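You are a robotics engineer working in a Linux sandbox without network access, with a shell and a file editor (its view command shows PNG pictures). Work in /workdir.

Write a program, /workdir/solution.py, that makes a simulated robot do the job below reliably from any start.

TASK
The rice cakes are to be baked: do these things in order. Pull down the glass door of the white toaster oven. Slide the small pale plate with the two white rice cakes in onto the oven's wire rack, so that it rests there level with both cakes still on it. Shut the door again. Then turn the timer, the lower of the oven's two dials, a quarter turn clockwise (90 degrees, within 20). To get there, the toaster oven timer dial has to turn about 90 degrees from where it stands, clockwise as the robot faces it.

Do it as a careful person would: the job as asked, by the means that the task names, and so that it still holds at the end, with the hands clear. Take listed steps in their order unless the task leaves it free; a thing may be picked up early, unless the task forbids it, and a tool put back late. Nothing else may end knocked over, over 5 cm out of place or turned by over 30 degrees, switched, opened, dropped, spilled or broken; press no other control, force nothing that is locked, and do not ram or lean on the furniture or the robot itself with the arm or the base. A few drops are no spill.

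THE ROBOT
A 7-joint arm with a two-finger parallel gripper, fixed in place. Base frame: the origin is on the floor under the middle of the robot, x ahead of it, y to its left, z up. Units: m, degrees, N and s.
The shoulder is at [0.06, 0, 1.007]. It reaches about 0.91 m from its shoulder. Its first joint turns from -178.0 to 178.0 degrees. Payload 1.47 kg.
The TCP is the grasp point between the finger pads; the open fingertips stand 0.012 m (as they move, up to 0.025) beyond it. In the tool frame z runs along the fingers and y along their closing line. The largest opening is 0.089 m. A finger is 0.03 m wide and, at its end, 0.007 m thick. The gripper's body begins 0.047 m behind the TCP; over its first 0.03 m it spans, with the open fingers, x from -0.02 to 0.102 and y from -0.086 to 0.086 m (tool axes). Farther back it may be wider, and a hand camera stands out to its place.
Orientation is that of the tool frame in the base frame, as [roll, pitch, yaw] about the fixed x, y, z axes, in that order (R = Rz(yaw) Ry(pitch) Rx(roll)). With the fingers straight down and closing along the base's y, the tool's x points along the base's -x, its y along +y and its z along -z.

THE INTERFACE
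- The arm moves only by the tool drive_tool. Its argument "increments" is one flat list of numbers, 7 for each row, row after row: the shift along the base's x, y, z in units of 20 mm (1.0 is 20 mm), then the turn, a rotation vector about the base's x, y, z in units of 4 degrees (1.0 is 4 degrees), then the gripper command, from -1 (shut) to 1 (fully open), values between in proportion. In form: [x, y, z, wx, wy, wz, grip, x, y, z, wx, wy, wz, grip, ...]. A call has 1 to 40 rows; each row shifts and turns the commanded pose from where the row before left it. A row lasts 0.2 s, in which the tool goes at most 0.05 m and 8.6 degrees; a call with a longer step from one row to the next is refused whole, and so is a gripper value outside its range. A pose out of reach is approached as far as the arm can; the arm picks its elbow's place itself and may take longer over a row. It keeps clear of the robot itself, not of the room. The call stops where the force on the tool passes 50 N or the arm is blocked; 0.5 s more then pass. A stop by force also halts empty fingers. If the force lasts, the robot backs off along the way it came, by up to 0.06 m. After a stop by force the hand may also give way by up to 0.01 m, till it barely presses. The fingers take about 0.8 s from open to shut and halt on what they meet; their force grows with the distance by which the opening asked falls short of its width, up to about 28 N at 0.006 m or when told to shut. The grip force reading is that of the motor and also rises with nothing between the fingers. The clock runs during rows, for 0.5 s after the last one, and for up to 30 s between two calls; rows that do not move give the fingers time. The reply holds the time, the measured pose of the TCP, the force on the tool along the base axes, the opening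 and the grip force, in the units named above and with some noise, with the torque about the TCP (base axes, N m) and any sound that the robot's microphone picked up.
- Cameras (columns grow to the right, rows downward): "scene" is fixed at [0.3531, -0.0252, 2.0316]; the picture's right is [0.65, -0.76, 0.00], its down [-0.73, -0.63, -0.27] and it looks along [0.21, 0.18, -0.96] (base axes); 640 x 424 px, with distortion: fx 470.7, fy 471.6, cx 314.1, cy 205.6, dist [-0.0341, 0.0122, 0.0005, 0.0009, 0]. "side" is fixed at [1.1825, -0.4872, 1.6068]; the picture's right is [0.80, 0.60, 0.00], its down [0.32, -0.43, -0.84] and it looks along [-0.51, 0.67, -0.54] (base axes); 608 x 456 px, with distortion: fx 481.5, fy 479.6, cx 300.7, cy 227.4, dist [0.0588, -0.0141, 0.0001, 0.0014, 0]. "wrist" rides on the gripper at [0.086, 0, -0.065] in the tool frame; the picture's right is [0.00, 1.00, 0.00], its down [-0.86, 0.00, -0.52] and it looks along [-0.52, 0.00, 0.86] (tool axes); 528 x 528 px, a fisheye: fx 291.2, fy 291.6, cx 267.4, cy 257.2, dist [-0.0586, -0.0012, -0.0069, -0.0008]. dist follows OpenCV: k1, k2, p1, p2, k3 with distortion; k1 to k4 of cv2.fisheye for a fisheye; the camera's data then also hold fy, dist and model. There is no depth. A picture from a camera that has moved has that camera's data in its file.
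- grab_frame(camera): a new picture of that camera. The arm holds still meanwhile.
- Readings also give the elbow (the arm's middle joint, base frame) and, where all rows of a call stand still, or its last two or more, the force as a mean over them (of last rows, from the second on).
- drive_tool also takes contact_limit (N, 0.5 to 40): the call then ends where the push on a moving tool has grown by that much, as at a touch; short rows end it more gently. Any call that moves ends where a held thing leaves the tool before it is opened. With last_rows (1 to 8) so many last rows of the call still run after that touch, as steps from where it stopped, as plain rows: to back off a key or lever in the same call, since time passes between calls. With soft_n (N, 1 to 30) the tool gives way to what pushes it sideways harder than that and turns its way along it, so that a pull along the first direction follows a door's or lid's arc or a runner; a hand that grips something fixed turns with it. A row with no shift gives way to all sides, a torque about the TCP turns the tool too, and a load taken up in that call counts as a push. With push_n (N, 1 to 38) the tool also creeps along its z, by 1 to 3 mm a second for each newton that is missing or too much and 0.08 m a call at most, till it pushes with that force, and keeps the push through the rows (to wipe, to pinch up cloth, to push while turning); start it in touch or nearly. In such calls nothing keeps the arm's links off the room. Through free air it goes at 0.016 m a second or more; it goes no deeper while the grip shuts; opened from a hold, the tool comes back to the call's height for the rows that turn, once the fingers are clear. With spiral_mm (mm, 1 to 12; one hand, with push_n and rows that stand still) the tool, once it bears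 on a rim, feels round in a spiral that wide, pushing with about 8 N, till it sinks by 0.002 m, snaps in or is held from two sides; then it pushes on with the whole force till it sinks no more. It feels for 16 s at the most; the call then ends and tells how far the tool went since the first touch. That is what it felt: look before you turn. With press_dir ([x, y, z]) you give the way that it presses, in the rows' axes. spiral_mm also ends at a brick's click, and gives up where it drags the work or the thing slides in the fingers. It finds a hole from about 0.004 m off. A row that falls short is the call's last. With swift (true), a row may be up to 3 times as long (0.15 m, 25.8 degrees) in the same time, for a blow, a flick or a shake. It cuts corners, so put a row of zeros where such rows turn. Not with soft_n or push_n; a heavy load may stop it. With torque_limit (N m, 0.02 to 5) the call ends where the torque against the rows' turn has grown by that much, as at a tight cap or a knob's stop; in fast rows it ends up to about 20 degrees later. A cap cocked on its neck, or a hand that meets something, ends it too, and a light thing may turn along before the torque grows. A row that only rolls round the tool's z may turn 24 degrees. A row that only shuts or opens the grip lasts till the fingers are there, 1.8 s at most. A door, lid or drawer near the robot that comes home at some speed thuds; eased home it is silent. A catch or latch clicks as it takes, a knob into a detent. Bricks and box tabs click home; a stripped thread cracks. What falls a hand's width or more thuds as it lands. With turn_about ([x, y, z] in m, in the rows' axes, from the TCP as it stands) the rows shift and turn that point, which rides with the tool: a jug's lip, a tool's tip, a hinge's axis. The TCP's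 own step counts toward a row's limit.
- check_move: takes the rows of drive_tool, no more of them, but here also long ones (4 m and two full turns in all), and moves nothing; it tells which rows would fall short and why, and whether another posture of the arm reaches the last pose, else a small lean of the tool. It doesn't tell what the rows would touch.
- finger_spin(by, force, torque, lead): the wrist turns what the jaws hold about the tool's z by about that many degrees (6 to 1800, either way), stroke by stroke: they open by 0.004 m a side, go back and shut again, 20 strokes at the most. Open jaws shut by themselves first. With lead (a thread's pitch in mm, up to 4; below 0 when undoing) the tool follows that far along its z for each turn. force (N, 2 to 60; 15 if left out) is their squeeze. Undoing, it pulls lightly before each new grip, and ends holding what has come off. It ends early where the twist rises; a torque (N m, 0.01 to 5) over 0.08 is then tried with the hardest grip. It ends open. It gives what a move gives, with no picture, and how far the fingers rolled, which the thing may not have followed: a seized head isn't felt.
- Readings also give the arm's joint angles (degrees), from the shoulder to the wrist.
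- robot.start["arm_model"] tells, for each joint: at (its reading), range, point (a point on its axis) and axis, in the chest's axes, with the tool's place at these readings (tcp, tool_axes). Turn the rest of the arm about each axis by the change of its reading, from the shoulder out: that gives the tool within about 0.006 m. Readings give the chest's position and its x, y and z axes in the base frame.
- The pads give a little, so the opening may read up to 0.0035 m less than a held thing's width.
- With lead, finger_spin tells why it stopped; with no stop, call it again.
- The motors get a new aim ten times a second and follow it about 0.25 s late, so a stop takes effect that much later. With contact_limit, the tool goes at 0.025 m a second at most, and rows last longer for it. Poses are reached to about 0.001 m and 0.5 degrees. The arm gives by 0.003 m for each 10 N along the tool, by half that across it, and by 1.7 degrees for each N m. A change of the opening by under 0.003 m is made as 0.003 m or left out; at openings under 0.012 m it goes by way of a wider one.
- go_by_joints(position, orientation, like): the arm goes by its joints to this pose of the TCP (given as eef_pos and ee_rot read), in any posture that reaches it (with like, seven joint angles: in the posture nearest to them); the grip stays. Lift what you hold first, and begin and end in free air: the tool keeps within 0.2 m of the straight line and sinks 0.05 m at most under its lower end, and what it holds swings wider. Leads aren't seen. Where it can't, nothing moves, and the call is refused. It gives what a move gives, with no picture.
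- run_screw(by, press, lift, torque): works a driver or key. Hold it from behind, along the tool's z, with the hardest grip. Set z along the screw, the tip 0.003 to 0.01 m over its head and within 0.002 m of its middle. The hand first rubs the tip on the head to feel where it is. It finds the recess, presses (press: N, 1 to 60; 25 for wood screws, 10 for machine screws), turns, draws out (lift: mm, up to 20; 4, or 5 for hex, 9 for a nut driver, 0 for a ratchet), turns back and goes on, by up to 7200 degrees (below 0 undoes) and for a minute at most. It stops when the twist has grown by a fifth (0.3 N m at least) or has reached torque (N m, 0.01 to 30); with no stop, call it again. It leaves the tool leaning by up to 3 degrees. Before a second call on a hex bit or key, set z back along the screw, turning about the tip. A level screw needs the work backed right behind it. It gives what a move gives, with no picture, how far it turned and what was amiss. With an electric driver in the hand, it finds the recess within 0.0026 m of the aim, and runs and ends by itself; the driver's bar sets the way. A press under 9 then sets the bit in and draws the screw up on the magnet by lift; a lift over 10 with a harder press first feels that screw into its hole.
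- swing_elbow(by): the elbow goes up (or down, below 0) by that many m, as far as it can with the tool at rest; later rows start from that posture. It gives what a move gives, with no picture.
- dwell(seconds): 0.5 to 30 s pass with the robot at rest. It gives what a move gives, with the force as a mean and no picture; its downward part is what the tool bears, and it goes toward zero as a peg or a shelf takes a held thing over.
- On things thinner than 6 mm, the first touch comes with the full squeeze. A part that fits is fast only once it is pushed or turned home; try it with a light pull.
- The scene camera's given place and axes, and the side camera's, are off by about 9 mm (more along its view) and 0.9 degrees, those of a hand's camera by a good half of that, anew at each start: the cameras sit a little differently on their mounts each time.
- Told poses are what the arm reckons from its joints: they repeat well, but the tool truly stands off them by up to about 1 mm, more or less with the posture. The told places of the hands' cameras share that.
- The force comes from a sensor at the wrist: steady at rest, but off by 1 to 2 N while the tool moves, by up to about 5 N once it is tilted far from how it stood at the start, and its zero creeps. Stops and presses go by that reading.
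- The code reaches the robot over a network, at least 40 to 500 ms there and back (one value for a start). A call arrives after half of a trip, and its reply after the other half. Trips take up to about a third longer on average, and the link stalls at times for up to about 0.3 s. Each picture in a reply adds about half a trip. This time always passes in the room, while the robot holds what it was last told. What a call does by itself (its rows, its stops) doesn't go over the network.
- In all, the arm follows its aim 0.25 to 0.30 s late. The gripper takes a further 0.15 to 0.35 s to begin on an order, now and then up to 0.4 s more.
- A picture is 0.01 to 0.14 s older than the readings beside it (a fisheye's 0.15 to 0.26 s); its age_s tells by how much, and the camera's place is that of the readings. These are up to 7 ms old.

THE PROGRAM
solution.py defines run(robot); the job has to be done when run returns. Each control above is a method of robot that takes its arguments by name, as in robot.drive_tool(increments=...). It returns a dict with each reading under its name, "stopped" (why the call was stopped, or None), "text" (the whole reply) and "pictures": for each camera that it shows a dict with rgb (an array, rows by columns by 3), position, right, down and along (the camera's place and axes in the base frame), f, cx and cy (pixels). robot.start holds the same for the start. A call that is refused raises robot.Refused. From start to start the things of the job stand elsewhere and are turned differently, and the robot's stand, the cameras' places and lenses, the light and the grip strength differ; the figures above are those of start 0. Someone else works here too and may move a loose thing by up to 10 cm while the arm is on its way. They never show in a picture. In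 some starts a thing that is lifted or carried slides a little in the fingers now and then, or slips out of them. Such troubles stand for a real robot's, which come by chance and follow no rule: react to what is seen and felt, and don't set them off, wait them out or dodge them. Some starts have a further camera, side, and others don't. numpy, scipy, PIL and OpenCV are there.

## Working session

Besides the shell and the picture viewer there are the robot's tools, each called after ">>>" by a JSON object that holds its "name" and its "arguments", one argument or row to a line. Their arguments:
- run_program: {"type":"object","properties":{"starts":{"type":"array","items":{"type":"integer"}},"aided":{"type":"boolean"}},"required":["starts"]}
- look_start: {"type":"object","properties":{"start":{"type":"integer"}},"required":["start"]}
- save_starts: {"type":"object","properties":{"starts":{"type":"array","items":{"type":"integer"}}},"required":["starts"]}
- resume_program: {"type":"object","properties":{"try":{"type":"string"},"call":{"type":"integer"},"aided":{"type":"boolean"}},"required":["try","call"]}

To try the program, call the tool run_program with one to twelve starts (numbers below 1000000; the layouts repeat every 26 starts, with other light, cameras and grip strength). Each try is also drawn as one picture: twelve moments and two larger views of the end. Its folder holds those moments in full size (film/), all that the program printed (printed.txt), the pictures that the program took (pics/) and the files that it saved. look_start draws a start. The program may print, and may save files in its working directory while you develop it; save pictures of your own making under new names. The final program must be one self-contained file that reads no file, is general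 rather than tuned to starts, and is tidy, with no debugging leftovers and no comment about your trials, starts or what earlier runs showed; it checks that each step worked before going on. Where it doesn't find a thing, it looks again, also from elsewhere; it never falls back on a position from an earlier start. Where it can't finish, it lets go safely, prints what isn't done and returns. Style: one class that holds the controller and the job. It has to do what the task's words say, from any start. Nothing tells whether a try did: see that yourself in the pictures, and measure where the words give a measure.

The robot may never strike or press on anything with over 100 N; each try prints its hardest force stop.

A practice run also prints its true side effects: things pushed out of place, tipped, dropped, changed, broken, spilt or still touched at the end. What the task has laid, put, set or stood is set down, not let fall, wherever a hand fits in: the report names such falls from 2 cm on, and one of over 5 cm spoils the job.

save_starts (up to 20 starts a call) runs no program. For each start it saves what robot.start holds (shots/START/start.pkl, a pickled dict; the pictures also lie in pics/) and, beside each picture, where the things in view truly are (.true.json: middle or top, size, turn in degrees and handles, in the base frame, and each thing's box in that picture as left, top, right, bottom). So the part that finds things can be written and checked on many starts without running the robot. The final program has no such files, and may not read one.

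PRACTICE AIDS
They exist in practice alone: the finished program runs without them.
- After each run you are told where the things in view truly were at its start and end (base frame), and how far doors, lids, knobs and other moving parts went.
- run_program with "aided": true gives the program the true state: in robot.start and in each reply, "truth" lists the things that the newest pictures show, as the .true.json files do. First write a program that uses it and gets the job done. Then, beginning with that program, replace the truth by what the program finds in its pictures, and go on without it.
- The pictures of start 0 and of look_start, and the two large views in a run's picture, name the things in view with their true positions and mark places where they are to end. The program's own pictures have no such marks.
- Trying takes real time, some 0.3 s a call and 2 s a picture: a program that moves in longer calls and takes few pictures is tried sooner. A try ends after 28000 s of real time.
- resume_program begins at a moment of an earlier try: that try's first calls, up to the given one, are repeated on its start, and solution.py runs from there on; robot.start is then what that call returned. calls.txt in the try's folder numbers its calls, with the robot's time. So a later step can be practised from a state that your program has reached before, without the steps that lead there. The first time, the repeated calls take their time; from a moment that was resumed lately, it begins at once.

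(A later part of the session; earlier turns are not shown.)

View /workdir/runs/023_start4/film.png

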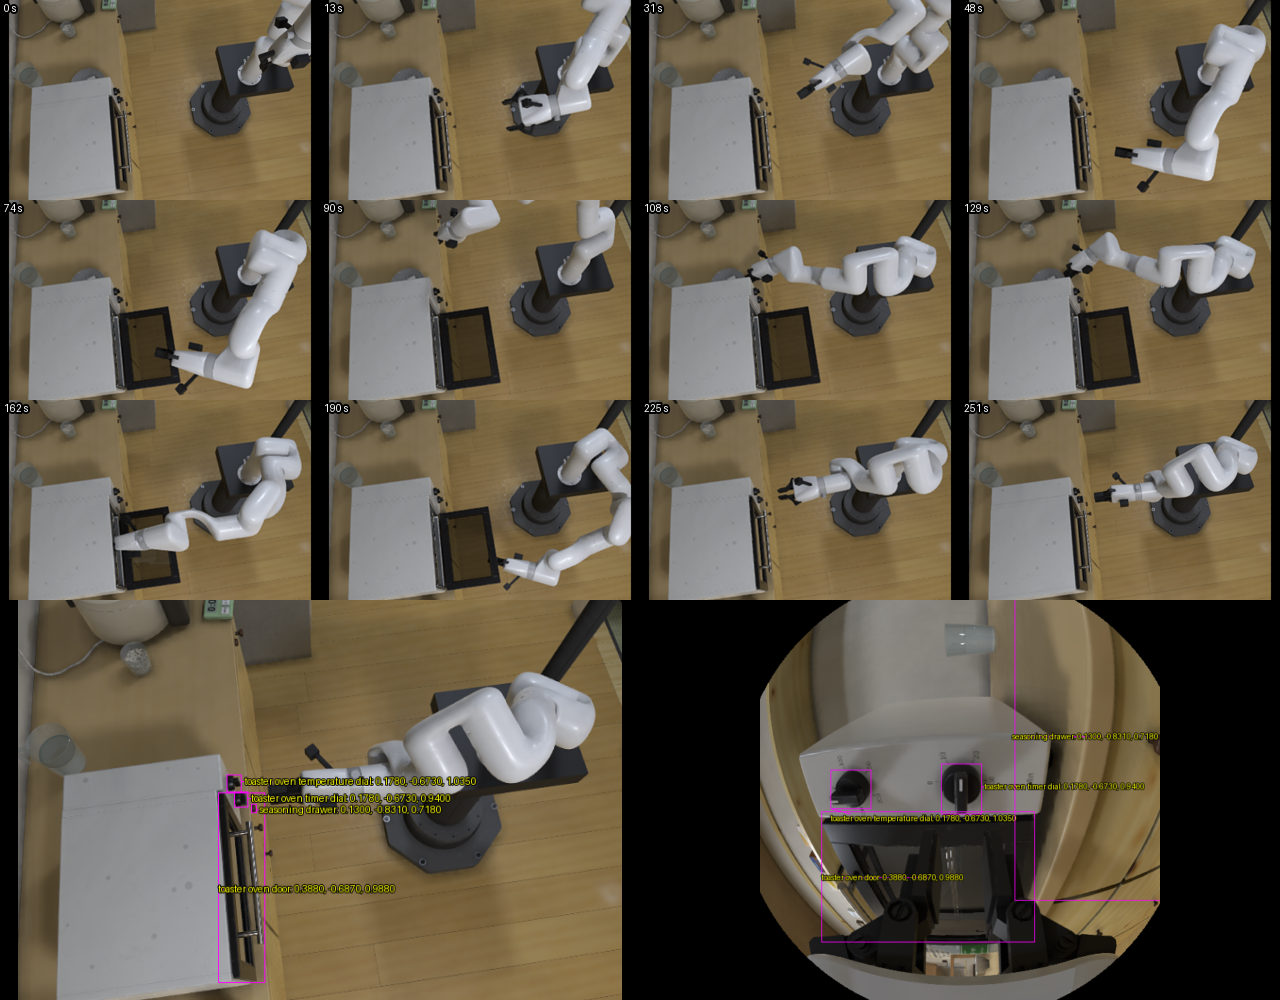

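```bash
cd /workdir; wc final.py; sed -n 1,330p final.py
```

```text
  972  5923 50368 final.py
"""Bakes the rice cakes: opens the toaster oven, puts the plate in, shuts it and sets the timer.

The job is worked out in the oven's frame: its origin lies on the counter under the door's hinge,
x runs along the hinge to the right, y into the oven and z up. Units are m, degrees and N.
Things are found by laying their outlines over the pictures.
"""
from itertools import chain

import cv2
import numpy as np
from scipy import ndimage
from scipy.optimize import least_squares
from scipy.spatial.transform import Rotation

X, Y, Z = np.eye(3)
ATTEMPTS = 6

# The oven and the room around it.
HINGE = np.array([0.0, 0.0, 0.022])
DOOR_OPEN = 88.0
BAR = np.array([-0.042, -0.044, 0.228])
RACK = np.array([-0.042, 0.12, 0.112])  # where the plate is to stand
MOUTH = np.array([-0.042, -0.08, 0.124])  # where the plate is lined up, a little higher than the rack
TIMER = np.array([0.1715, -0.0186, 0.09])  # the middle of the dial's face
TIMER_TURN = 91.0
OVEN_BOX = ((-0.215, -0.03, 0.0), (0.21, 0.32, 0.26))
ROOM_BOXES = [OVEN_BOX,
              ((-3.0, -0.055, -1.0), (3.0, 1.0, 0.0)),  # the counter and its knobs
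              ((-3.0, -0.02, 0.0), (-0.215, 1.0, 0.35)),  # what stands on it, left and right
              ((0.62, -0.02, 0.0), (3.0, 1.0, 0.3)),
              ((-3.0, 0.1, 0.55), (3.0, 1.0, 2.0))]  # the wall's shelves
CLUTTER_BOX = ((-3.0, -0.03, 0.0), (3.0, 1.0, 0.04))  # low things, the plate among them

# The plate, from the middle of its foot.
NEAR_RIM = np.array([0.0, -0.083, 0.0225])
WALL_SLOPE = 34.0
PINCH_DEPTH = 0.019
FLAT_PINCH = 0.0038  # the most that the jaws read when both pads lie flat on the rim

# The robot: balls that cover the hand (tool frame), and its stand (base frame).
FULL_OPENING = 0.089
FINGER_LENGTH = 0.0245
HAND_BALLS = np.array([[0, 0, -0.25, 0.05], [0, 0, -0.19, 0.045], [0, 0, -0.12, 0.045], [0.09, 0, -0.08, 0.025],
                       [0, 0.045, -0.03, 0.05], [0, -0.045, -0.03, 0.05]])
STAND_BOX = ((-0.14, -0.13, 0.0), (0.165, 0.22, 0.74))
MAST_BOX = ((-0.12, 0.15, 0.0), (-0.07, 0.2, 2.0))
MOUNT_SPREAD = np.array([0.005, 0.005, 0.01, 0.5, 0.5, 0.5])

# Where the hand camera looks from, what it looks at, and its rolls in order of preference.
OVEN_VIEWS = [((0.0, -0.29, 0.35), (0.0, 0.0, 0.14), (0, 45, -45, 90, -90)),
              ((-0.14, -0.25, 0.3), (0.0, 0.0, 0.14), (-90, 90, -45, 45, 0)),
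              ((0.22, -0.25, 0.28), (0.0, 0.0, 0.14), (90, -90, 45, -45, 0)),
              ((0.15, -0.2, 0.2), TIMER, (0, -45, 45))]
PLATE_VIEWS = [((0.4, -0.1, 0.3), (0.42, 0.12, 0.0), (90, 45, 0, -45, -90)),
               ((0.33, -0.08, 0.4), (0.36, 0.2, 0.0), (0, 45, -45, 90, -90)),
               ((0.48, -0.15, 0.38), (0.6, 0.12, 0.0), (0, 45, -45, 90, -90)),
               ((-0.04, -0.2, 0.34), (-0.04, -0.1, 0.033), (90, -90, 45, -45, 0)),
               ((-0.04, -0.14, 0.26), RACK, (90, -90, 45, -45, 0))]


def turn(axis, degrees):
    return Rotation.from_euler(axis, degrees, degrees=True).as_matrix()


def pose(position, rotation=np.eye(3)):
    matrix = np.eye(4)
    matrix[:3, :3], matrix[:3, 3] = rotation, position
    return matrix


def nudge(change):
    """The pose for a shift and a rotation vector (degrees), or one for each row of them."""
    matrix = np.tile(np.eye(4), change.shape[:-1] + (1, 1))
    matrix[..., :3, :3] = Rotation.from_rotvec(change[..., 3:], degrees=True).as_matrix()
    matrix[..., :3, 3] = change[..., :3]
    return matrix


def apply(matrix, points):
    return np.asarray(points, float) @ matrix[:3, :3].T + matrix[:3, 3]


def shifted(matrix, by):
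    return pose(matrix[:3, 3] + by, matrix[:3, :3])


def backed(matrix, distance):
    return shifted(matrix, -distance * matrix[:3, 2])


def upright(foot, yaw):
    return pose(foot, turn("z", yaw))


def tilt(matrix):
    return np.degrees(np.arccos(min(1.0, matrix[2, 2])))


def facing(pitch, yaw=0.0, roll=0.0):
    """Tool axes that point at the oven, pitched down and yawed left; at roll 90 the camera is on the right."""
    return turn("z", yaw) @ turn("x", -pitch) @ np.column_stack([Z, X, Y]) @ turn("z", roll)


def between(start, end):
    """The shift and the rotation vector (degrees) that lead from one pose to another."""
    rotation = Rotation.from_matrix(end[:3, :3] @ start[:3, :3].T)
    return end[:3, 3] - start[:3, 3], rotation.as_rotvec(degrees=True)


def divided(start, path, step, angle):
    """The path in even steps that are no longer than step and angle."""
    poses = []
    for end in path:
        shift, rotation = between(start, end)
        count = int(max(1, np.ceil(max(np.linalg.norm(shift) / step, np.linalg.norm(rotation) / angle) - 1e-6)))
        for part in np.arange(1, count + 1) / count:
            turned = Rotation.from_rotvec(part * rotation, degrees=True).as_matrix()
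            poses.append(pose(start[:3, 3] + part * shift, turned @ start[:3, :3]))
        start = end
    return poses


def box_distance(points, box):
    beyond = np.maximum(np.array(box[0]) - points, points - np.array(box[1]))
    return np.linalg.norm(np.maximum(beyond, 0), axis=-1) + np.minimum(beyond.max(axis=-1), 0)


def door_box(angle):
    corners = HINGE + np.array([(-0.215, 0.012, 0), (0, 0.012, 0.23), (0.13, -0.05, 0.23)]) @ turn("x", angle).T
    return corners.min(axis=0), corners.max(axis=0)


def is_loaded(foot):
    """Whether a plate there stands wholly on the rack, clear of the door."""
    aside, deeper, higher = foot - RACK
    return abs(aside) < 0.05 and -0.02 < deeper < 0.07 and abs(higher) < 0.01


def segment_distance(points, start, end):
    span = end - start
    part = np.clip(((points - start) * span).sum(-1) / ((span * span).sum(-1) + 1e-12), 0, 1)
    return np.linalg.norm(points - start - part[..., None] * span, axis=-1)


def camera_pose(picture):
    axes = np.column_stack([picture[axis] for axis in ("right", "down", "along")])
    return pose(picture["position"], Rotation.from_matrix(axes).as_matrix())


def strongest_rise(image, pixels, normals, reach):
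    """How far from each pixel, along its normal, the image brightens most, and by how much."""
    steps = np.arange(-reach, reach + 0.01, 0.25)
    places = pixels[:, None] + steps[:, None] * normals[:, None]
    dark, light = (ndimage.map_coordinates(image, (places + side * normals[:, None]).T[::-1], order=1).T
                   for side in (-1, 1))
    rise = (light - dark) / (light + dark + 30)
    offsets = steps[rise.argmax(axis=1)]
    return offsets, rise.max(axis=1) * (np.abs(offsets) < reach)


def line(start, end, bright, face, count):
    """Part of an outline. Each row: a point, the edge's direction, its bright side and the side it is seen from."""
    along = np.subtract(end, start)
    return np.stack(np.broadcast_arrays(np.linspace(start, end, count), along / np.linalg.norm(along), bright, face), 1)


def ring(centre, radius, axis, count, face=None):
    """The outline of a dark knob, or of a bright disc that is seen from the side named by face."""
    angles = np.arange(count)[:, None] * 2 * np.pi / count
    outward = np.cos(angles) * X + np.sin(angles) * np.cross(axis, X)
    sides = (outward, outward) if face is None else (-outward, face)
    return np.stack(np.broadcast_arrays(centre + radius * outward, np.cross(axis, outward), *sides), 1)


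OVEN_BODY = np.vstack([line((-0.19, 0, 0.255), (0.108, 0, 0.255), Y, Z, 8),
                       line((-0.21, 0.04, 0.255), (-0.21, 0.28, 0.255), X, Z, 5),
                       line((0.208, 0.04, 0.255), (0.208, 0.28, 0.255), -X, Z, 5),
                       line((-0.18, 0.31, 0.255), (0.178, 0.31, 0.255), -Y, Z, 6),
                       line((0.128, 0, 0.05), (0.128, 0, 0.23), X, -Y, 5),
                       line((-0.21, 0, 0.05), (-0.21, 0, 0.23), -X, -Y, 4),
                       line((-0.18, 0, 0.02), (0.098, 0, 0.02), -Z, -Y, 4)])
OVEN_FRONT = np.vstack([line((-0.2, 0.0139, 0.2416), (0.117, 0.0139, 0.2416), Z, Z, 40),
                        line((0.1337, -0.0009, 0.035), (0.1337, -0.0009, 0.24), X, -X, 30),
                        line((0.133, -0.0028, 0.035), (0.133, -0.0028, 0.24), X, X, 30),
                        line((-0.2039, -0.0062, 0.035), (-0.2039, -0.0062, 0.24), -X, X, 20),
                        line((0.14, -0.0028, 0.0158), (0.2, -0.0028, 0.0158), Z, Z, 10),
                        ring((0.1715, -0.0067, 0.0904), 0.0148, Y, 24),
                        ring((0.1715, -0.0067, 0.1851), 0.0148, Y, 24)])
OPEN_FINGERS = np.vstack([edge for side in (-1, 1) for edge in (
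    line((-0.011, side * 0.0444, 0.0101), (0.011, side * 0.0444, 0.0101), Z, X, 8),
    line((-0.0144, side * 0.0444, -0.015), (-0.0144, side * 0.0444, 0.006), -X, X, 8),
    line((0.015, side * 0.0517, -0.002), (0.015, side * 0.0517, 0.007), side * Y, X, 8))])
DOOR_FRAME = np.vstack([edge for face, y in ((-Y, -0.005), (Y, 0.004)) for edge in (
    line((-0.19, 0.004, 0.224), (0.12, 0.004, 0.224), Z, face, 30),
    line((-0.2045, y, 0.02), (-0.2045, y, 0.21), -X, face, 15),
    line((0.1295, y, 0.02), (0.1295, y, 0.21), X, face, 15))])
PLATE_RIM = ring((0, 0, 0.0222), 0.0848, Z, 72, face=Z)
HELD_RIM = ring((0, 0, 0.0222) - NEAR_RIM, 0.0848, Z, 72, face=Z)  # the same from the place that is pinched
TIMER_DIAL = np.vstack([line((-0.0013, -0.0134, 0.006), (-0.0013, -0.0134, 0.014), X, -Y, 12),
                        line((0.0013, -0.0134, 0.006), (0.0013, -0.0134, 0.014), -X, -Y, 12),
                        ring((0, 0.0119, 0), 0.0148, Y, 24)])


class Baker:
    """The arm's controller and the job. A step that fails raises RuntimeError."""

    def __init__(self, robot):
        self.robot = robot
        self.random = np.random.default_rng(0)
        self.read(robot.start)
        self.aim = self.tool
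        self.grip = 1.0
        model = robot.start["arm_model"]
        chest = pose(robot.start["chest position"], np.array(robot.start["chest axes"]).T)
        self.rest_joints = np.array(model["at"])
        self.rest_tool = chest @ pose(model["tcp"], np.array(model["tool_axes"]).T)
        self.joint_range = np.array(model["range"]).T
        self.joint_points = apply(chest, model["point"])
        axes = np.array(model["axis"]) @ chest[:3, :3].T
        self.joint_axes = axes / np.linalg.norm(axes, axis=1, keepdims=True)
        self.mount = np.linalg.inv(self.tool) @ camera_pose(robot.start["pictures"]["wrist"])
        self.mount_error = np.eye(4)
        self.oven = np.eye(4)
        self.dead_ends = []  # postures that the arm refused, or could not go on from
        self.door = self.door_goal = 0.0
        self.plate = None  # where the plate was last known to be
        self.hold = None  # the tool's pose in the frame of the plate that it holds
        self.grasp = None  # where that plate stood, and the way that it was taken
        self.regrips = 0
        self.timer, self.timer_goal = 0.0, None

    # ---- The job ----

    def run(self):
        steps = [("find the oven", self.find_oven),
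                 ("open the door", lambda: self.swing_door(DOOR_OPEN)),
                 ("put the plate on the rack", self.load_plate),
                 ("shut the door", lambda: self.swing_door(0.0)),
                 ("turn the timer", self.set_timer)]
        for index, (name, step) in enumerate(steps):
            if not any(self.attempt(name, step) for _ in range(ATTEMPTS)):
                print("Not done: %s." % ", ".join(name for name, _ in steps[index:]))
                return
        print("The rice cakes are in the oven, the door is shut and the timer is set.")

    def attempt(self, name, step):
        try:
            step()
        except (RuntimeError, self.robot.Refused) as trouble:
            print("Could not %s: %s." % (name, trouble))
            return False
        return True

    # ---- Moving ----

    def read(self, reply):
        self.reply = reply
        self.tool = pose(reply["eef_pos"], turn("xyz", reply["ee_rot"]))
        self.joints = np.array(reply["joint angles"], float)

    @property
    def here(self):
        return np.linalg.inv(self.oven) @ self.tool

    def rows(self, poses):
        """The increments that lead from the commanded pose through poses of the base frame."""
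        increments = []
        for start, end in zip([self.aim] + poses, poses):
            shift, rotation = between(start, end)
            increments += [*(shift / 0.02), *(rotation / 4), self.grip]
        return [float(number) for number in increments]

    def move(self, *path, step=0.03, angle=7.0, settle=0, **options):
        """Drives through the poses. Tells whether it got through without being stopped."""
        poses = divided(self.aim, [self.oven @ goal for goal in path], step, angle)
        poses += poses[-1:] * settle
        for first in range(0, len(poses), 40):
            part = poses[first:first + 40]
            self.read(self.robot.drive_tool(increments=self.rows(part), **options))
            if self.reply["stopped"] or np.linalg.norm(between(self.tool, part[-1])[0]) > 0.015:
                self.aim = self.tool
                return False
            self.aim = part[-1]
        return True

    def travel(self, *path, **options):
        if not self.move(*path, **options):
            raise RuntimeError("the arm did not get through (%s)" % (self.reply["stopped"] or "it fell short"))

    def jaws(self, opening):
        self.grip = float(np.clip(2 * opening / FULL_OPENING - 1, -1, 1))
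        self.read(self.robot.drive_tool(increments=[0.0] * 6 + [self.grip]))
        return self.reply["opening"]

    def take(self, thing, least, most):
        if not least < self.jaws(0.0) < most:
            raise RuntimeError("the %s is not between the fingers" % thing)

    # ---- Choosing the arm's posture ----

    def kinematics(self, joints):
        """For each row of joint angles: the tool's pose, and a point on each joint's axis and that axis."""
        count = len(joints)
        rotation, shift = np.tile(np.eye(3), (count, 1, 1)), np.zeros((count, 3))
        points, axes = [], []
        for point, axis, angles in zip(self.joint_points, self.joint_axes, np.radians(joints - self.rest_joints).T):
            points.append(rotation @ point + shift)
            axes.append(rotation @ axis)
            cross = np.cross(np.eye(3), axis)
            sine, cosine = np.sin(angles)[:, None, None], np.cos(angles)[:, None, None]
            rotation = rotation @ (np.eye(3) + sine * cross + (1 - cosine) * (cross @ cross))
            shift = points[-1] - rotation @ point
        tool = np.tile(np.eye(4), (count, 1, 1))
        tool[:, :3, :3] = rotation @ self.rest_tool[:3, :3]
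        tool[:, :3, 3] = rotation @ self.rest_tool[:3, 3] + shift
        return tool, np.stack(points, 1), np.stack(axes, 1)

    def follow(self, joints, goal, rounds):
        """Leads postures to a pose by the least joint motion, as the arm does. Also gives how far they miss it."""
        for _ in range(rounds):
            tool, points, axes = self.kinematics(joints)
            twist = Rotation.from_matrix(goal[:3, :3] @ tool[:, :3, :3].transpose(0, 2, 1)).as_rotvec()
            error = np.hstack([goal[:3, 3] - tool[:, :3, 3], 0.2 * twist])
            columns = np.concatenate([np.cross(axes, tool[:, None, :3, 3] - points), 0.2 * axes], axis=2)
            normal = columns.transpose(0, 2, 1) @ columns + 3e-5 * np.eye(6)
            change = (columns @ np.linalg.solve(normal, error[..., None]))[..., 0]
            change /= np.maximum(1, np.abs(change).max(axis=1, keepdims=True) / 0.4)
            joints = np.clip(joints + np.degrees(change), *self.joint_range)
        return joints, np.linalg.norm(error, axis=1)
```

```bash
cd /workdir; sed -n 330,620p final.py
```

```text
    def leeway(self, joints, with_hand=False):
        """How far postures keep from the room, the robot itself and the joints' limits: 1 is ample, 0 is none."""
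        tool, points, axes = self.kinematics(joints)
        shoulder, elbow, wrist = points[:, 0], points[:, 3], points[:, 4]
        forearm = wrist - 0.34 * axes[:, 4]
        hand = [tool[:, :3, 3] + tool[:, :3, :3] @ offset for offset in HAND_BALLS[:, :3]]
        balls = np.stack([elbow, forearm, (forearm + wrist) / 2, wrist, *hand], 1)
        radii = np.r_[0.09, 0.06, 0.07, 0.07, HAND_BALLS[:, 3]]
        count = len(radii) if with_hand else 5
        by_oven = apply(np.linalg.inv(self.oven), balls[:, :count])
        boxes = ROOM_BOXES + [door_box(self.door), CLUTTER_BOX if with_hand else door_box(self.door_goal)]
        gaps = [box_distance(by_oven, box) - radii[:count] for box in boxes]
        gaps += [box_distance(balls, box) - radii for box in (STAND_BOX, MAST_BOX)]
        gaps.append(box_distance((shoulder + 2 * elbow)[:, None] / 3, MAST_BOX) - 0.07)
        for end in (shoulder - 0.27 * Z, points[:, 2]):
            gaps.append(segment_distance(balls[:, 3:], shoulder[:, None], end[:, None]) - 0.06 - radii[3:])
        motor = shoulder + 0.06 * axes[:, 1]
        gaps.append(np.linalg.norm(balls[:, 2:] - motor[:, None], axis=2) - 0.08 - radii[2:])
        limits = np.minimum(joints - self.joint_range[0], self.joint_range[1] - joints) / [20, 20, 20, 12, 20, 20, 20]
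        shunned = [np.abs(joints - posture).max(axis=1) / 30 for posture in self.dead_ends]
        return np.minimum.reduce([np.hstack(gaps).min(axis=1) / 0.05, limits.min(axis=1), *shunned])

    def rate_path(self, joints, path):
        """The least leeway that each posture meets while the tool follows the path from its first pose on."""
        joints, worst = joints.copy(), np.minimum(1, self.leeway(joints))
        for goal in divided(path[0], path[1:], 0.025, 8):
            alive = worst > 0
            if not alive.any():
                break
            moved, miss = self.follow(joints[alive], self.oven @ goal, 3)
            calm = 2 - np.abs(moved - joints[alive]).max(axis=1) / 20
            worst[alive] = np.minimum.reduce([worst[alive], self.leeway(moved), calm, 1.5 - miss / 0.001])
            joints[alive] = moved
        return worst

    def rate_change(self, start, end):
        """The least leeway on the even ways between postures, not counting that their ends may be near things."""
        start, end = np.broadcast_arrays(np.atleast_2d(start), end)
        lack = [np.maximum(0, 1 - self.leeway(joints, True)) for joints in (start, end)]
        worst = np.ones(len(end))
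        for part in np.linspace(0.03, 0.97, 30):
            excused = lack[0] * (1 - part) ** 6 + lack[1] * part ** 6
            worst = np.minimum(worst, self.leeway(start + part * (end - start), True) + excused)
        return worst

    def postures(self, path):
        """Postures at the path's first pose, with their leeways on it. Where they are tight, it searches on."""
        found, leeways = np.empty((0, 7)), np.empty(0)
        seeds = self.joints[None]
        for _ in range(4):
            seeds = np.vstack([seeds, self.random.uniform(*self.joint_range, (400, 7))])
            joints, miss = self.follow(seeds, self.oven @ path[0], 40)
            joints = joints[miss < 3e-4]
            if not len(joints):
                break
            found, leeways = np.vstack([found, joints]), np.r_[leeways, self.rate_path(joints, path)]
            if np.sum(leeways > 0.6) >= 10:
                break
            seeds = np.repeat(found[np.argsort(-leeways)[:10]], 20, axis=0)
            seeds += self.random.normal(0, 8, seeds.shape)
        return found, leeways

    def plan(self, path):
        """The leeway of the best posture for the path, and the postures that lead there, that one included."""
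        ends, on_path = self.postures(path)
        if not np.any(on_path > 0.05):
            return 0.0, []
        good = np.flatnonzero(on_path > 0.6 * on_path.max())
        plans = []
        for detour in (False, True):
            pick = self.random.choice(good, 1000) if detour else good
            stops = [ends[pick]]
            if detour:
                aside = self.random.normal(size=(len(pick), 7)) * self.random.uniform(10, 70, (len(pick), 1))
                stops.insert(0, np.clip((self.joints + ends[pick]) / 2 + aside, *self.joint_range))
            legs = list(zip([self.joints] + stops, stops))
            leeway = np.minimum.reduce([on_path[pick], *[self.rate_change(*leg) for leg in legs],
                                        *[self.leeway(via, True) for via in stops[:-1]]])
            merit = np.minimum(leeway, 0.9) - sum(np.linalg.norm(end - start, axis=1) for start, end in legs) / 1000
            best = np.argmax(merit)
            plans.append((merit[best], leeway[best], [stop[best] for stop in stops]))
            if leeway[best] > 0.8 * on_path.max():
                break
        return max(plans, key=lambda entry: entry[0])[1:]

    def change_posture(self, joints):
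        """Goes by the joints, in legs that are short enough to keep to the way that was rated."""
        start = self.joints
        for like in np.linspace(start, joints, 2 + int(np.abs(joints - start).max() / 22))[1:]:
            goal = self.kinematics(like[None])[0][0]
            orientation = Rotation.from_matrix(goal[:3, :3]).as_euler("xyz", degrees=True)
            try:
                self.read(self.robot.go_by_joints(position=goal[:3, 3].tolist(), orientation=orientation.tolist(),
                                                  like=like.tolist()))
            except self.robot.Refused:
                self.dead_ends.append(like)
                return False
            self.aim = self.tool if self.reply["stopped"] else goal
            if self.reply["stopped"] or np.abs(self.joints - like).max() > 25:
                return False
        return True

    def in_reach(self, path):
        reply = self.robot.check_move(increments=self.rows([self.oven @ goal for goal in path]))
        if not reply["text"].startswith("every row is in reach"):
            self.dead_ends.append(self.joints)
            return False
        return True

    def prepare(self, ways, path_of):
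        """Picks the first of the ways that the arm can follow with ease, else the best, and goes to its first pose."""
        self.dead_ends = []
        for _ in range(6):
            rated = []
            for way in ways:
                rated.append((*self.plan(path_of(way)), way))
                if rated[-1][0] > 0.6:
                    break
            leeway, postures, way = max(rated, key=lambda entry: entry[0])
            if leeway <= 0:
                break
            if all(self.change_posture(joints) for joints in postures) and self.in_reach(path_of(way)):
                return way
        raise RuntimeError("no posture of the arm reaches there")

    # ---- Seeing ----

    def photo(self, camera="wrist"):
        """A picture at rest. Its blue channel tells white things best from the wooden counter."""
        self.read(self.robot.dwell(seconds=0.5))
        picture = self.robot.grab_frame(camera=camera)["pictures"][camera]
        blue = cv2.GaussianBlur(picture["rgb"][..., 2].astype(np.float32), (0, 0), 0.8)
        return dict(picture, blue=blue, pose=camera_pose(picture), on_hand=camera == "wrist",
                    opening=self.reply["opening"])

    def view_pose(self, eye, target, roll):
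        """The tool pose that puts the hand camera at eye, with the target in the picture above the fingers."""
        sight = np.subtract(target, eye)
        pitch, yaw = np.degrees([np.arctan2(-sight[2], np.hypot(*sight[:2])), np.arctan2(-sight[0], sight[1])])
        return pose(eye, facing(pitch, yaw, roll) @ turn("z", 90) @ turn("x", -12)) @ np.linalg.inv(self.mount)

    def looks(self, views):
        """Yields the target and a picture of the hand camera for each of the views that the arm can take."""
        for eye, target, rolls in views:
            try:
                self.prepare(rolls, lambda roll: [self.view_pose(eye, target, roll)])
            except RuntimeError:
                continue
            yield target, self.photo()

    def camera(self, picture):
        return picture["pose"] @ self.mount_error if picture["on_hand"] else picture["pose"]

    def pixels(self, picture, points):
        """Where points in the camera's axes lie in its picture, and whether they show there."""
        x, y, z = np.moveaxis(points, -1, 0)
        k = picture["dist"]
        radius = np.hypot(x, y) + 1e-9
        angle = np.arctan2(radius, z)
        if picture["model"] == "fisheye":
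            scale = angle * np.polyval([*k[::-1], 1], angle ** 2) / radius
            across, down = x * scale, y * scale
        else:
            across, down = x / z, y / z
            square = across ** 2 + down ** 2
            scale = np.polyval([k[4], k[1], k[0], 1], square) + 2 * (k[2] * down + k[3] * across)
            across, down = across * scale + k[3] * square, down * scale + k[2] * square
        pixels = np.stack([picture["f"] * across + picture["cx"], picture["fy"] * down + picture["cy"]], -1)
        size = np.array(picture["blue"].shape[::-1])
        seen = (angle < 1.05) & (np.abs(pixels - size / 2) < size / 2 - 4).all(-1)
        if picture["on_hand"] and picture["opening"] is not None:
            seen &= self.clear_of_hand(points, picture["opening"])
        return pixels, seen

    def clear_of_hand(self, points, opening):
        """Whether the hand camera sees points, given in its axes, past the gripper."""
        mount = self.mount @ self.mount_error
        eye, ray = mount[:3, 3], points @ mount[:3, :3].T
        part = (0.018 - eye[0]) / np.minimum(ray[..., 0], -1e-9)
        _, aside, ahead = np.moveaxis(eye + part[..., None] * ray, -1, 0)
        width = opening / 2 + np.interp(ahead, [-0.045, -0.015, 0.025], [0.1, 0.03, 0.016])
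        between_fingers = (ahead > -0.005) & (np.abs(aside) < 0.35 * opening - 0.006)
        return (part > 1) | (ahead > 0.032) | (np.abs(aside) > width) | between_fingers

    def contrast(self, pictures, outline, places, width):
        """For each place (base frame) of the outline: how much lighter its bright side is than its dark one."""
        sides = outline[:, 0] + width * np.array([1, -1])[:, None, None] * outline[:, 2]
        total = 0
        for picture in pictures:
            relative = np.linalg.inv(self.camera(picture)) @ places
            points = sides.reshape(-1, 3) @ relative[:, :3, :3].transpose(0, 2, 1) + relative[:, None, :3, 3]
            pixels, seen = self.pixels(picture, points.reshape(-1, *sides.shape))
            column, row = np.moveaxis(np.where(seen[..., None], pixels + 0.5, 0).astype(int), -1, 0)
            light = np.log(picture["blue"][row, column] + 10)
            total += (np.tanh(light[:, 0] - light[:, 1]) * seen.all(1)).mean(1)
        return total

    def search(self, pictures, outline, place, guesses, scatter, widths):
        """Narrows guessed nudges of a place down to the one where the outline stands out best. Gives its contrast."""
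        for width in widths:
            score = self.contrast(pictures, outline, self.oven @ place @ nudge(guesses), width)
            best = guesses[np.argsort(-score)[:100]]
            guesses = np.repeat(best, 20, axis=0) + self.random.normal(0, width / 3, (20 * len(best), 6)) * scatter
        return place @ nudge(best[0]), score.max()

    def around(self, span, count):
        return self.random.uniform(-1, 1, (count, len(span))) * span

    def fit(self, pictures, outline, place, spread, reaches, calibrate=False, fingers=False):
        """Pulls an outline from its place onto the edges in the pictures. Also gives the share that lies on edges.

        With calibrate the hand camera's mount is corrected too, if asked with the help of the open fingers.
        """
        scale = np.r_[spread, MOUNT_SPREAD * calibrate]
        views = [(picture, outline, self.oven @ place, 1) for picture in pictures]
        if fingers:
            views.append((dict(pictures[0], pose=self.mount, opening=None), OPEN_FINGERS, np.eye(4), 0))

        def image_of(view, points, change):
            picture, _, anchor, loose = view
            camera = self.camera(picture) @ nudge(change[6:] * scale[6:])
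            placed = anchor @ nudge(change[:6] * scale[:6] * loose)
            return self.pixels(picture, apply(np.linalg.inv(camera) @ placed, points))

        def match(view, change, reach):
            picture, edges, anchor, _ = view
            eye = apply(np.linalg.inv(anchor), picture["pose"][:3, 3])
            points, along, bright, _ = edges[((eye - edges[:, 0]) * edges[:, 3]).sum(1) > 0].transpose(1, 0, 2)
            pixels, seen = image_of(view, points, change)
            along, bright = (image_of(view, points + 1e-4 * way, change)[0] - pixels for way in (along, bright))
            normals = along @ [[0, 1], [-1, 0]] / np.linalg.norm(along, axis=1, keepdims=True)
            normals *= np.sign((bright * normals).sum(1, keepdims=True))
            offsets, rise = strongest_rise(picture["blue"], pixels, normals, reach)
            good = seen & (rise > 0.03)
            return view, points[good], normals[good], (pixels + offsets[:, None] * normals)[good], seen.sum()

        def misses(change):
            return np.concatenate([((image_of(view, points, change)[0] - found) * normals).sum(1)
                                   for view, points, normals, found, _ in matches])

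        change = np.zeros(12)
        for reach in reaches:
            matches = [match(view, change, reach) for view in views]
            change = least_squares(lambda guess: np.r_[np.arcsinh(misses(guess) * 6 / reach), guess], change).x
        support = (np.abs(misses(change)) < 1.5).sum() / max(20, sum(entry[-1] for entry in matches))
        self.mount_error = self.mount_error @ nudge(change[6:] * scale[6:])
        return place @ nudge(change[:6] * scale[:6]), support

    # ---- Finding the oven ----

    def spot_oven(self):
        """Finds the oven roughly, anywhere around the robot. The arm swings aside if it hides the view."""
        self.oven, self.mount_error = np.eye(4), np.eye(4)
        pivot = pose(self.joint_points[0])
        for swing in (0, 25, -25, -25):
            if swing:
                self.move(*[pivot @ pose((0, 0, 0), turn("z", swing * part)) @ np.linalg.inv(pivot) @ self.tool
                            for part in (0.25, 0.5, 0.75, 1)])
            pictures = [self.photo(camera) for camera in self.robot.start["pictures"]]
            bearing, squared, height, skew = (self.around((180, 0.44, 0.05, 60), 60000) + (0, 0.56, 0.85, 0)).T
            ground = np.sqrt(squared) * np.exp(1j * np.radians(bearing))
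            guesses = np.column_stack([ground.real, ground.imag, height, 0 * skew, 0 * skew, bearing - 90 + skew])
            place, score = self.search(pictures, OVEN_BODY, np.eye(4), guesses, (1, 1, 1, 0, 0, 200),
                                       (0.04, 0.04, 0.03, 0.02, 0.015, 0.01, 0.007))
            if score > 0.42:
                self.oven = place
                return pictures
        raise RuntimeError("it is not in sight")

    def find_oven(self):
        """Measures the oven's place, and the hand camera's mount with it, from several sides."""
        overview, pictures = self.spot_oven(), []
        spread = (0.02, 0.02, 0.02, 0, 0, 2)
        for _, picture in self.looks(OVEN_VIEWS):
            pictures.append(picture)
            if len(pictures) <= 2:
                guesses = self.around((0.06, 0.06, 0.07, 0, 0, 4), 8000)
                self.oven = self.oven @ self.search(overview + 3 * pictures, OVEN_BODY, np.eye(4), guesses,
                                                    (1, 1, 1, 0, 0, 100), (0.02, 0.015, 0.01, 0.007, 0.005))[0]
            self.oven = self.oven @ self.fit(pictures, OVEN_FRONT, np.eye(4), spread, (16, 12, 8, 5, 3),
                                             calibrate=len(pictures) > 2)[0]
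        if len(pictures) < 3:
            raise RuntimeError("the arm cannot look at it from enough sides")
        place, support = self.fit(pictures, OVEN_FRONT, np.eye(4), spread, (9, 6, 4, 3), calibrate=True, fingers=True)
        self.oven = self.oven @ place
        if support < 0.7:
            raise RuntimeError("its outline does not fit the pictures")

    # ---- The door ----
```

```bash
cd /workdir; sed -n 620,920p final.py
```

```text
    @staticmethod
    def bar_pose(way, angle):
        """The tool on the door's bar. The bar turns between the pads, and a yawed hand keeps the wrist off the base."""
        side, yaw, roll = way
        place = HINGE + turn("x", angle) @ (BAR + 0.06 * side * X - HINGE)
        pitch = np.interp(angle, [35, DOOR_OPEN], [30, np.interp(yaw, [16, 38], [5, -5])])
        yaw = np.interp(angle, [25, 55], [min(yaw, 20), yaw])
        return backed(pose(place, turn("x", -pitch) @ facing(0, side * yaw, roll)), 0.008)

    def bar_angle(self):
        """The door's angle, as the tool on its bar tells it."""
        held, shut = backed(self.here, -0.008)[:3, 3] - HINGE, BAR - HINGE
        return np.degrees(np.arctan2(-held[1], held[2]) - np.arctan2(-shut[1], shut[2]))

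    def arc(self, way, start, end):
        return [self.bar_pose(way, angle) for angle in np.linspace(start, end, 2 + int(abs(end - start) / 4))]

    def off_bar(self, way, angle):
        """From the bar back, up and to a place from which the hand camera sees the door."""
        back = backed(self.bar_pose(way, angle), 0.03)
        clear = shifted(back, -0.028 * Y)
        raised = shifted(clear, min(0.13, 0.29 - clear[2, 3]) * Z)
        pitched = turn("x", np.interp(angle, [35, DOOR_OPEN], [0, -25])) @ clear[:3, :3]
        return [back, clear, raised, pose((clear[0, 3], -0.17, 0.29), pitched)]

    def door_path(self, way, start, end):
        return self.off_bar(way, start)[::-1] + self.arc(way, start, end) + self.off_bar(way, end)

    def door_ways(self):
        shoulder = apply(np.linalg.inv(self.oven), self.joint_points[0])
        far = 1 if shoulder[0] < BAR[0] else -1
        return [(side, yaw, roll) for yaw in (24, 12, 38, 48, 0) for side in (far, -far) for roll in (-90, 90)]

    def move_door(self, start, end):
        """Takes the door by its bar to an angle: gripped near the latch, else loosely caged between the fingers."""
        way = self.prepare(self.door_ways(), lambda way: self.door_path(way, start, end))
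        self.jaws(0.03)
        back, clear, raised, _ = self.off_bar(way, start)
        self.travel(raised, clear)
        try:
            self.travel(back, self.bar_pose(way, start), step=0.005, contact_limit=10)
            self.take("door's bar", 0.007, 0.017)
            if end > start:
                self.travel(*self.arc(way, start, max(start, 22)), step=0.008)
                self.jaws(0.02)
                self.travel(*self.arc(way, max(start, 22), end + 0.5), step=0.008, settle=2)
            else:
                self.jaws(0.02)
                self.travel(*self.arc(way, start, min(start, 12)), step=0.008)
                self.jaws(0.0)
                self.travel(*self.arc(way, min(start, 12), end - 0.4), step=0.003, settle=2)
            self.take("door's bar", 0.007, 0.017)
        finally:
            self.door = float(np.clip(self.bar_angle(), 0, DOOR_OPEN))
            self.jaws(0.03)
            self.move(*self.off_bar(way, self.door)[:2], step=0.012)
            self.move(*self.off_bar(way, self.door)[2:])

    def door_angle(self):
        """The door's angle as the hand camera sees it, from here or else from elsewhere."""
        for picture in chain([self.photo()], (picture for _, picture in self.looks(OVEN_VIEWS[:3]))):
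            fits = [self.fit([picture], DOOR_FRAME, pose(HINGE, turn("x", guess)), (0, 0, 0, 3, 0, 0), (8, 5, 3))
                    for guess in (self.door, *np.linspace(0, DOOR_OPEN, 12))]
            place, support = max(fits, key=lambda entry: entry[1])
            if support > 0.65:
                return np.degrees(np.arctan2(place[2, 1], place[2, 2]))
        raise RuntimeError("the door is not in sight")

    def swing_door(self, end):
        self.door_goal = end
        try:
            self.move_door(self.door, end)
        finally:
            seen = self.door_angle()
            if abs(seen - self.door) > 4:
                self.door = float(np.clip(seen, 0, DOOR_OPEN))
        if abs(self.door - end) > 2:
            raise RuntimeError("it stands at %.0f degrees" % self.door)

    # ---- The way of the plate ----

    @staticmethod
    def rim_pose(roll, pitch=WALL_SLOPE, lift=0.0):
        """The tool on the plate's near rim, in the plate's frame."""
        place = NEAR_RIM + lift * turn("x", -pitch) @ Z
        return backed(pose(place, facing(pitch, 0, roll)), FINGER_LENGTH - PINCH_DEPTH)

    def approach(self, foot, way):
        """Tool poses from above the plate, or from before the oven if it stands in there, to its rim."""
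        yaw, _, roll = way
        grasp = upright(foot, yaw) @ self.rim_pose(roll, WALL_SLOPE + 3, 0.005)
        above = shifted(backed(grasp, 0.05), 0.08 * Z if foot[2] < RACK[2] else (0, -0.08, 0.04))
        return [above, backed(grasp, 0.04), grasp]

    @staticmethod
    def route(foot, way):
        """Poses of the plate: those that lift it straight up over its support, and those that line it up."""
        yaw, carry_yaw, _ = way
        x, y, z = foot
        height = MOUTH[2]
        if z >= RACK[2]:
            return [upright((x, y, height), yaw)], [upright((MOUTH[0], y, height), 0)]
        if z > 0:  # on the open door, where it has to come out from under the rack
            y = min(y, MOUTH[1] - 0.01)
            return [upright((x, y, z + 0.01), yaw), upright((x, y, height), yaw)], [upright(MOUTH, 0)]
        x += 0.01
        return ([upright((x, y, 0.02), yaw), upright((x, y, height), yaw)],
                [upright((x, -0.135, height), (yaw + carry_yaw) / 2), upright((0.17, -0.135, height), carry_yaw),
                 upright((0.05, -0.12, height), carry_yaw / 2), upright(MOUTH, 0)])

    def plate_path(self, foot, way):
        plates = [*chain(*self.route(foot, way)), pose(RACK)]
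        return self.approach(foot, way) + [plate @ self.rim_pose(way[2]) for plate in plates]

    def plate_ways(self, foot):
        """The grips of the plate that keep the hand off the oven."""
        def gap(way):
            return min((box_distance(apply(tool, HAND_BALLS[:, :3]), OVEN_BOX) - HAND_BALLS[:, 3]).min()
                       for tool in self.plate_path(foot, way)[:6])

        if foot[2] > 0:
            return [(yaw, 0, roll) for roll in (90, -90) for yaw in (0, 13, -13)]
        ways = [(yaw, carry_yaw, roll) for roll in (90, -90) for yaw in (0, 13, -13, 26, -26, -39)
                for carry_yaw in (0, 25)]
        return [way for way in ways if gap(way) > 0.005]

    # ---- Seeing the plate ----

    def plate_near(self, picture, foot, span):
        """The place of the plate that stands near foot, at the same height, or None."""
        place, _ = self.search([picture], PLATE_RIM, pose(foot), self.around((span, span, 0, 0, 0, 0), 5000),
                               (1, 1, 0, 0, 0, 0), (0.012, 0.008, 0.005))
        place, support = self.fit([picture], PLATE_RIM, place, (0.01, 0.01, 0, 0, 0, 0), (6, 4, 3))
        return np.r_[place[:2, 3], foot[2]] if support > 0.5 else None

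    def find_plate(self):
        """Looks for the plate on the counter, the open door and the rack, first where it was last."""
        views = PLATE_VIEWS
        if self.plate is not None:
            views = sorted(views, key=lambda view: np.linalg.norm((view[1] - self.plate)[:2]))
        for target, picture in self.looks(views):
            foot = self.plate_near(picture, target, 0.1 if target[2] > 0 else 0.2)
            if foot is not None:
                self.plate = foot
                return foot
        raise RuntimeError("the plate is not in sight")

    def check_hold(self):
        """Measures how the plate sits in the fingers. Gives the picture, and how far it has slid or sagged."""
        picture = self.photo()
        self.plate = (self.here @ np.linalg.inv(self.hold))[:3, 3]
        if picture["opening"] < 0.001:
            self.hold = None
            raise RuntimeError("the plate has slipped out of the fingers")
        fresh = self.here @ np.linalg.inv(self.rim_pose(self.grasp[1][2]))
        guesses = self.around((0.012, 0.008, 0.004, 17, 5, 0), 6000) + (0, 0.004, -0.002, -13, 0, 0)
        place, _ = self.search([picture], HELD_RIM, fresh @ pose(NEAR_RIM), guesses, (0.7, 0.5, 0.3, 500, 300, 0),
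                               (0.012, 0.008, 0.005, 0.004))
        place, support = self.fit([picture], HELD_RIM, place, (0.005, 0.004, 0.002, 3, 3, 0), (6, 4, 3))
        if support < 0.4:
            raise RuntimeError("the plate does not sit right in the fingers")
        place = place @ pose(-NEAR_RIM)
        self.hold = np.linalg.inv(place) @ self.here
        return picture, np.linalg.norm(between(fresh, place)[0])

    def check_cakes(self, picture):
        """The cakes are a warmer white than the plate. Only both together cover most of its middle."""
        colours = cv2.GaussianBlur(picture["rgb"].astype(np.float32), (0, 0), 1.5) + 1
        warmth = np.log(colours[..., 0] / colours[..., 2])
        plate = np.linalg.inv(self.camera(picture)) @ self.tool @ np.linalg.inv(self.hold)

        def sample(radii):
            points = np.vstack([ring(0.019 * Z, radius, Z, int(2000 * radius))[:, 0] for radius in radii])
            pixels, seen = self.pixels(picture, apply(plate, points))
            return ndimage.map_coordinates(warmth, pixels[seen].T[::-1], order=1)

        if np.mean(sample(np.arange(0.004, 0.05, 0.004)) > np.percentile(sample((0.072, 0.076)), 40) + 0.02) < 0.5:
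            raise RuntimeError("the two cakes are not on the plate")

    def check_rack(self):
        picture = self.photo()
        place, _ = self.search([picture], PLATE_RIM, pose(RACK), self.around((0.06, 0.06, 0, 0, 0, 0), 3000),
                               (1, 1, 0, 0, 0, 0), (0.012, 0.008, 0.005))
        place, support = self.fit([picture], PLATE_RIM, place, (0.01, 0.01, 0.002, 3, 3, 0), (6, 4, 3))
        if support < 0.4 or tilt(place) > 6 or not is_loaded(place[:3, 3]):
            raise RuntimeError("the plate does not rest level on the rack")

    # ---- Handling the plate ----

    def reach_plate(self, foot, pinches):
        """Brings the open fingers before the rim, following the plate if it is moved. Gives its place and the way."""
        self.jaws(0.02)
        for _ in range(ATTEMPTS):
            ways = sorted(self.plate_ways(foot), key=lambda way: pinches.get(way[0], 0))
            way = self.prepare(ways, lambda way: self.plate_path(foot, way))
            seen = self.plate_near(self.photo(), foot, 0.12)
            if seen is not None and np.linalg.norm(seen - foot) < 0.02:
                foot = seen
                above, before, _ = self.approach(foot, way)
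                got_there = self.move(before, step=0.005, contact_limit=4)
                seen = self.plate_near(self.photo(), foot, 0.12)
                if got_there and seen is not None and np.linalg.norm(seen - foot) < 0.02:
                    return seen, way
                self.travel(above)
            foot = self.find_plate() if seen is None else seen
        raise RuntimeError("the hand did not get to the plate's rim")

    def pinch_plate(self, foot):
        """Pinches the rim. It is uneven, so where the pads do not lie flat on it they try a little further round."""
        pinches = {}
        while True:
            foot, way = self.reach_plate(foot, pinches)
            _, before, grasp = self.approach(foot, way)
            self.travel(before, step=0.005)
            self.move(grasp, step=0.005, contact_limit=4)
            short = np.linalg.norm(between(self.here, grasp)[0])
            opening = self.jaws(0.0)
            if short > 0.005 or not 0.0015 < opening < 0.007:
                self.let_go()
                raise RuntimeError("the plate's rim is not between the fingers")
            if opening < FLAT_PINCH or way[0] in pinches:
                self.hold, self.grasp = self.rim_pose(way[2]), (foot, way)
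                return
            pinches[way[0]] = opening
            self.let_go()

    def carry(self, *plates, **options):
        """Takes the plate through poses, so the hand makes up for how it sits. Tells whether it got through."""
        return self.move(*[plate @ self.hold for plate in plates], **options)

    def carry_in(self):
        """Lifts the plate, lines it up, slides it in over the rack and lowers it till the rack bears it."""
        lift, line_up = self.route(*self.grasp)
        through = self.carry(*lift, step=0.008)
        _, slip = self.check_hold()
        if not through or (slip > 0.014 and self.regrips < 2):
            self.regrips += 1
            raise RuntimeError("the plate has shifted in the fingers")
        through = self.carry(lift[-1], *line_up, step=0.015, angle=4)
        picture, _ = self.check_hold()
        if not through:
            raise RuntimeError("the plate did not get to the oven's mouth")
        if self.plate[1] < 0:
            self.check_cakes(picture)
        for _ in range(ATTEMPTS):
            level = [pose((MOUTH[0], depth, MOUTH[2])) for depth in (self.plate[1], RACK[1])]
            if self.carry(*level, step=0.005, angle=2, contact_limit=4):
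                break
            self.check_hold()
        else:
            raise RuntimeError("something stops the plate on its way in")
        self.plate = RACK
        if self.move(shifted(self.here, -0.03 * Z), step=0.001, contact_limit=3):
            raise RuntimeError("the rack does not take the plate's weight")

    def put_back(self):
        """Takes the plate back along its route and lowers it to where it stood."""
        foot, way = self.grasp
        lift, line_up = self.route(foot, way)
        path = [plate @ self.hold for plate in [pose(RACK), *line_up[::-1]]]
        path += [plate @ self.rim_pose(way[2]) for plate in lift[::-1]]
        places = np.array(path)[:, :3, 3]
        leg = np.argmin(segment_distance(self.here[:3, 3], places[:-1], places[1:]))
        self.plate = foot
        self.travel(*path[leg + 1:], step=0.01, angle=4)
        self.move(self.approach(foot, way)[2], step=0.003, contact_limit=8)

    def let_go(self):
        """Opens the fingers and draws them low over the rim and away."""
        self.hold = None
        self.jaws(0.014)
        start = self.here
        back = -np.r_[start[:2, 2], 0] / np.linalg.norm(start[:2, 2])
        self.move(*[shifted(start, distance * back + rise * Z)
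                    for distance, rise in ((0, 0.003), (0.02, 0.011), (0.06, 0.011))], step=0.004)
        self.move(shifted(start, 0.14 * back + 0.1 * Z))

    def load_plate(self):
        if self.hold is not None:
            self.put_back()
            self.let_go()
        foot = self.find_plate()
        if not is_loaded(foot):
            self.pinch_plate(foot)
            try:
                self.carry_in()
            except (RuntimeError, self.robot.Refused):
                if self.hold is not None:
                    self.put_back()
                self.let_go()
                raise
            self.let_go()
        self.check_rack()

    # ---- The timer ----

    @staticmethod
    def dial_pose(way, angle, gap=0.0):
        """The tool astride the timer's ridge, with the fingertips that far from the dial's face."""
        pitch, roll = way
```

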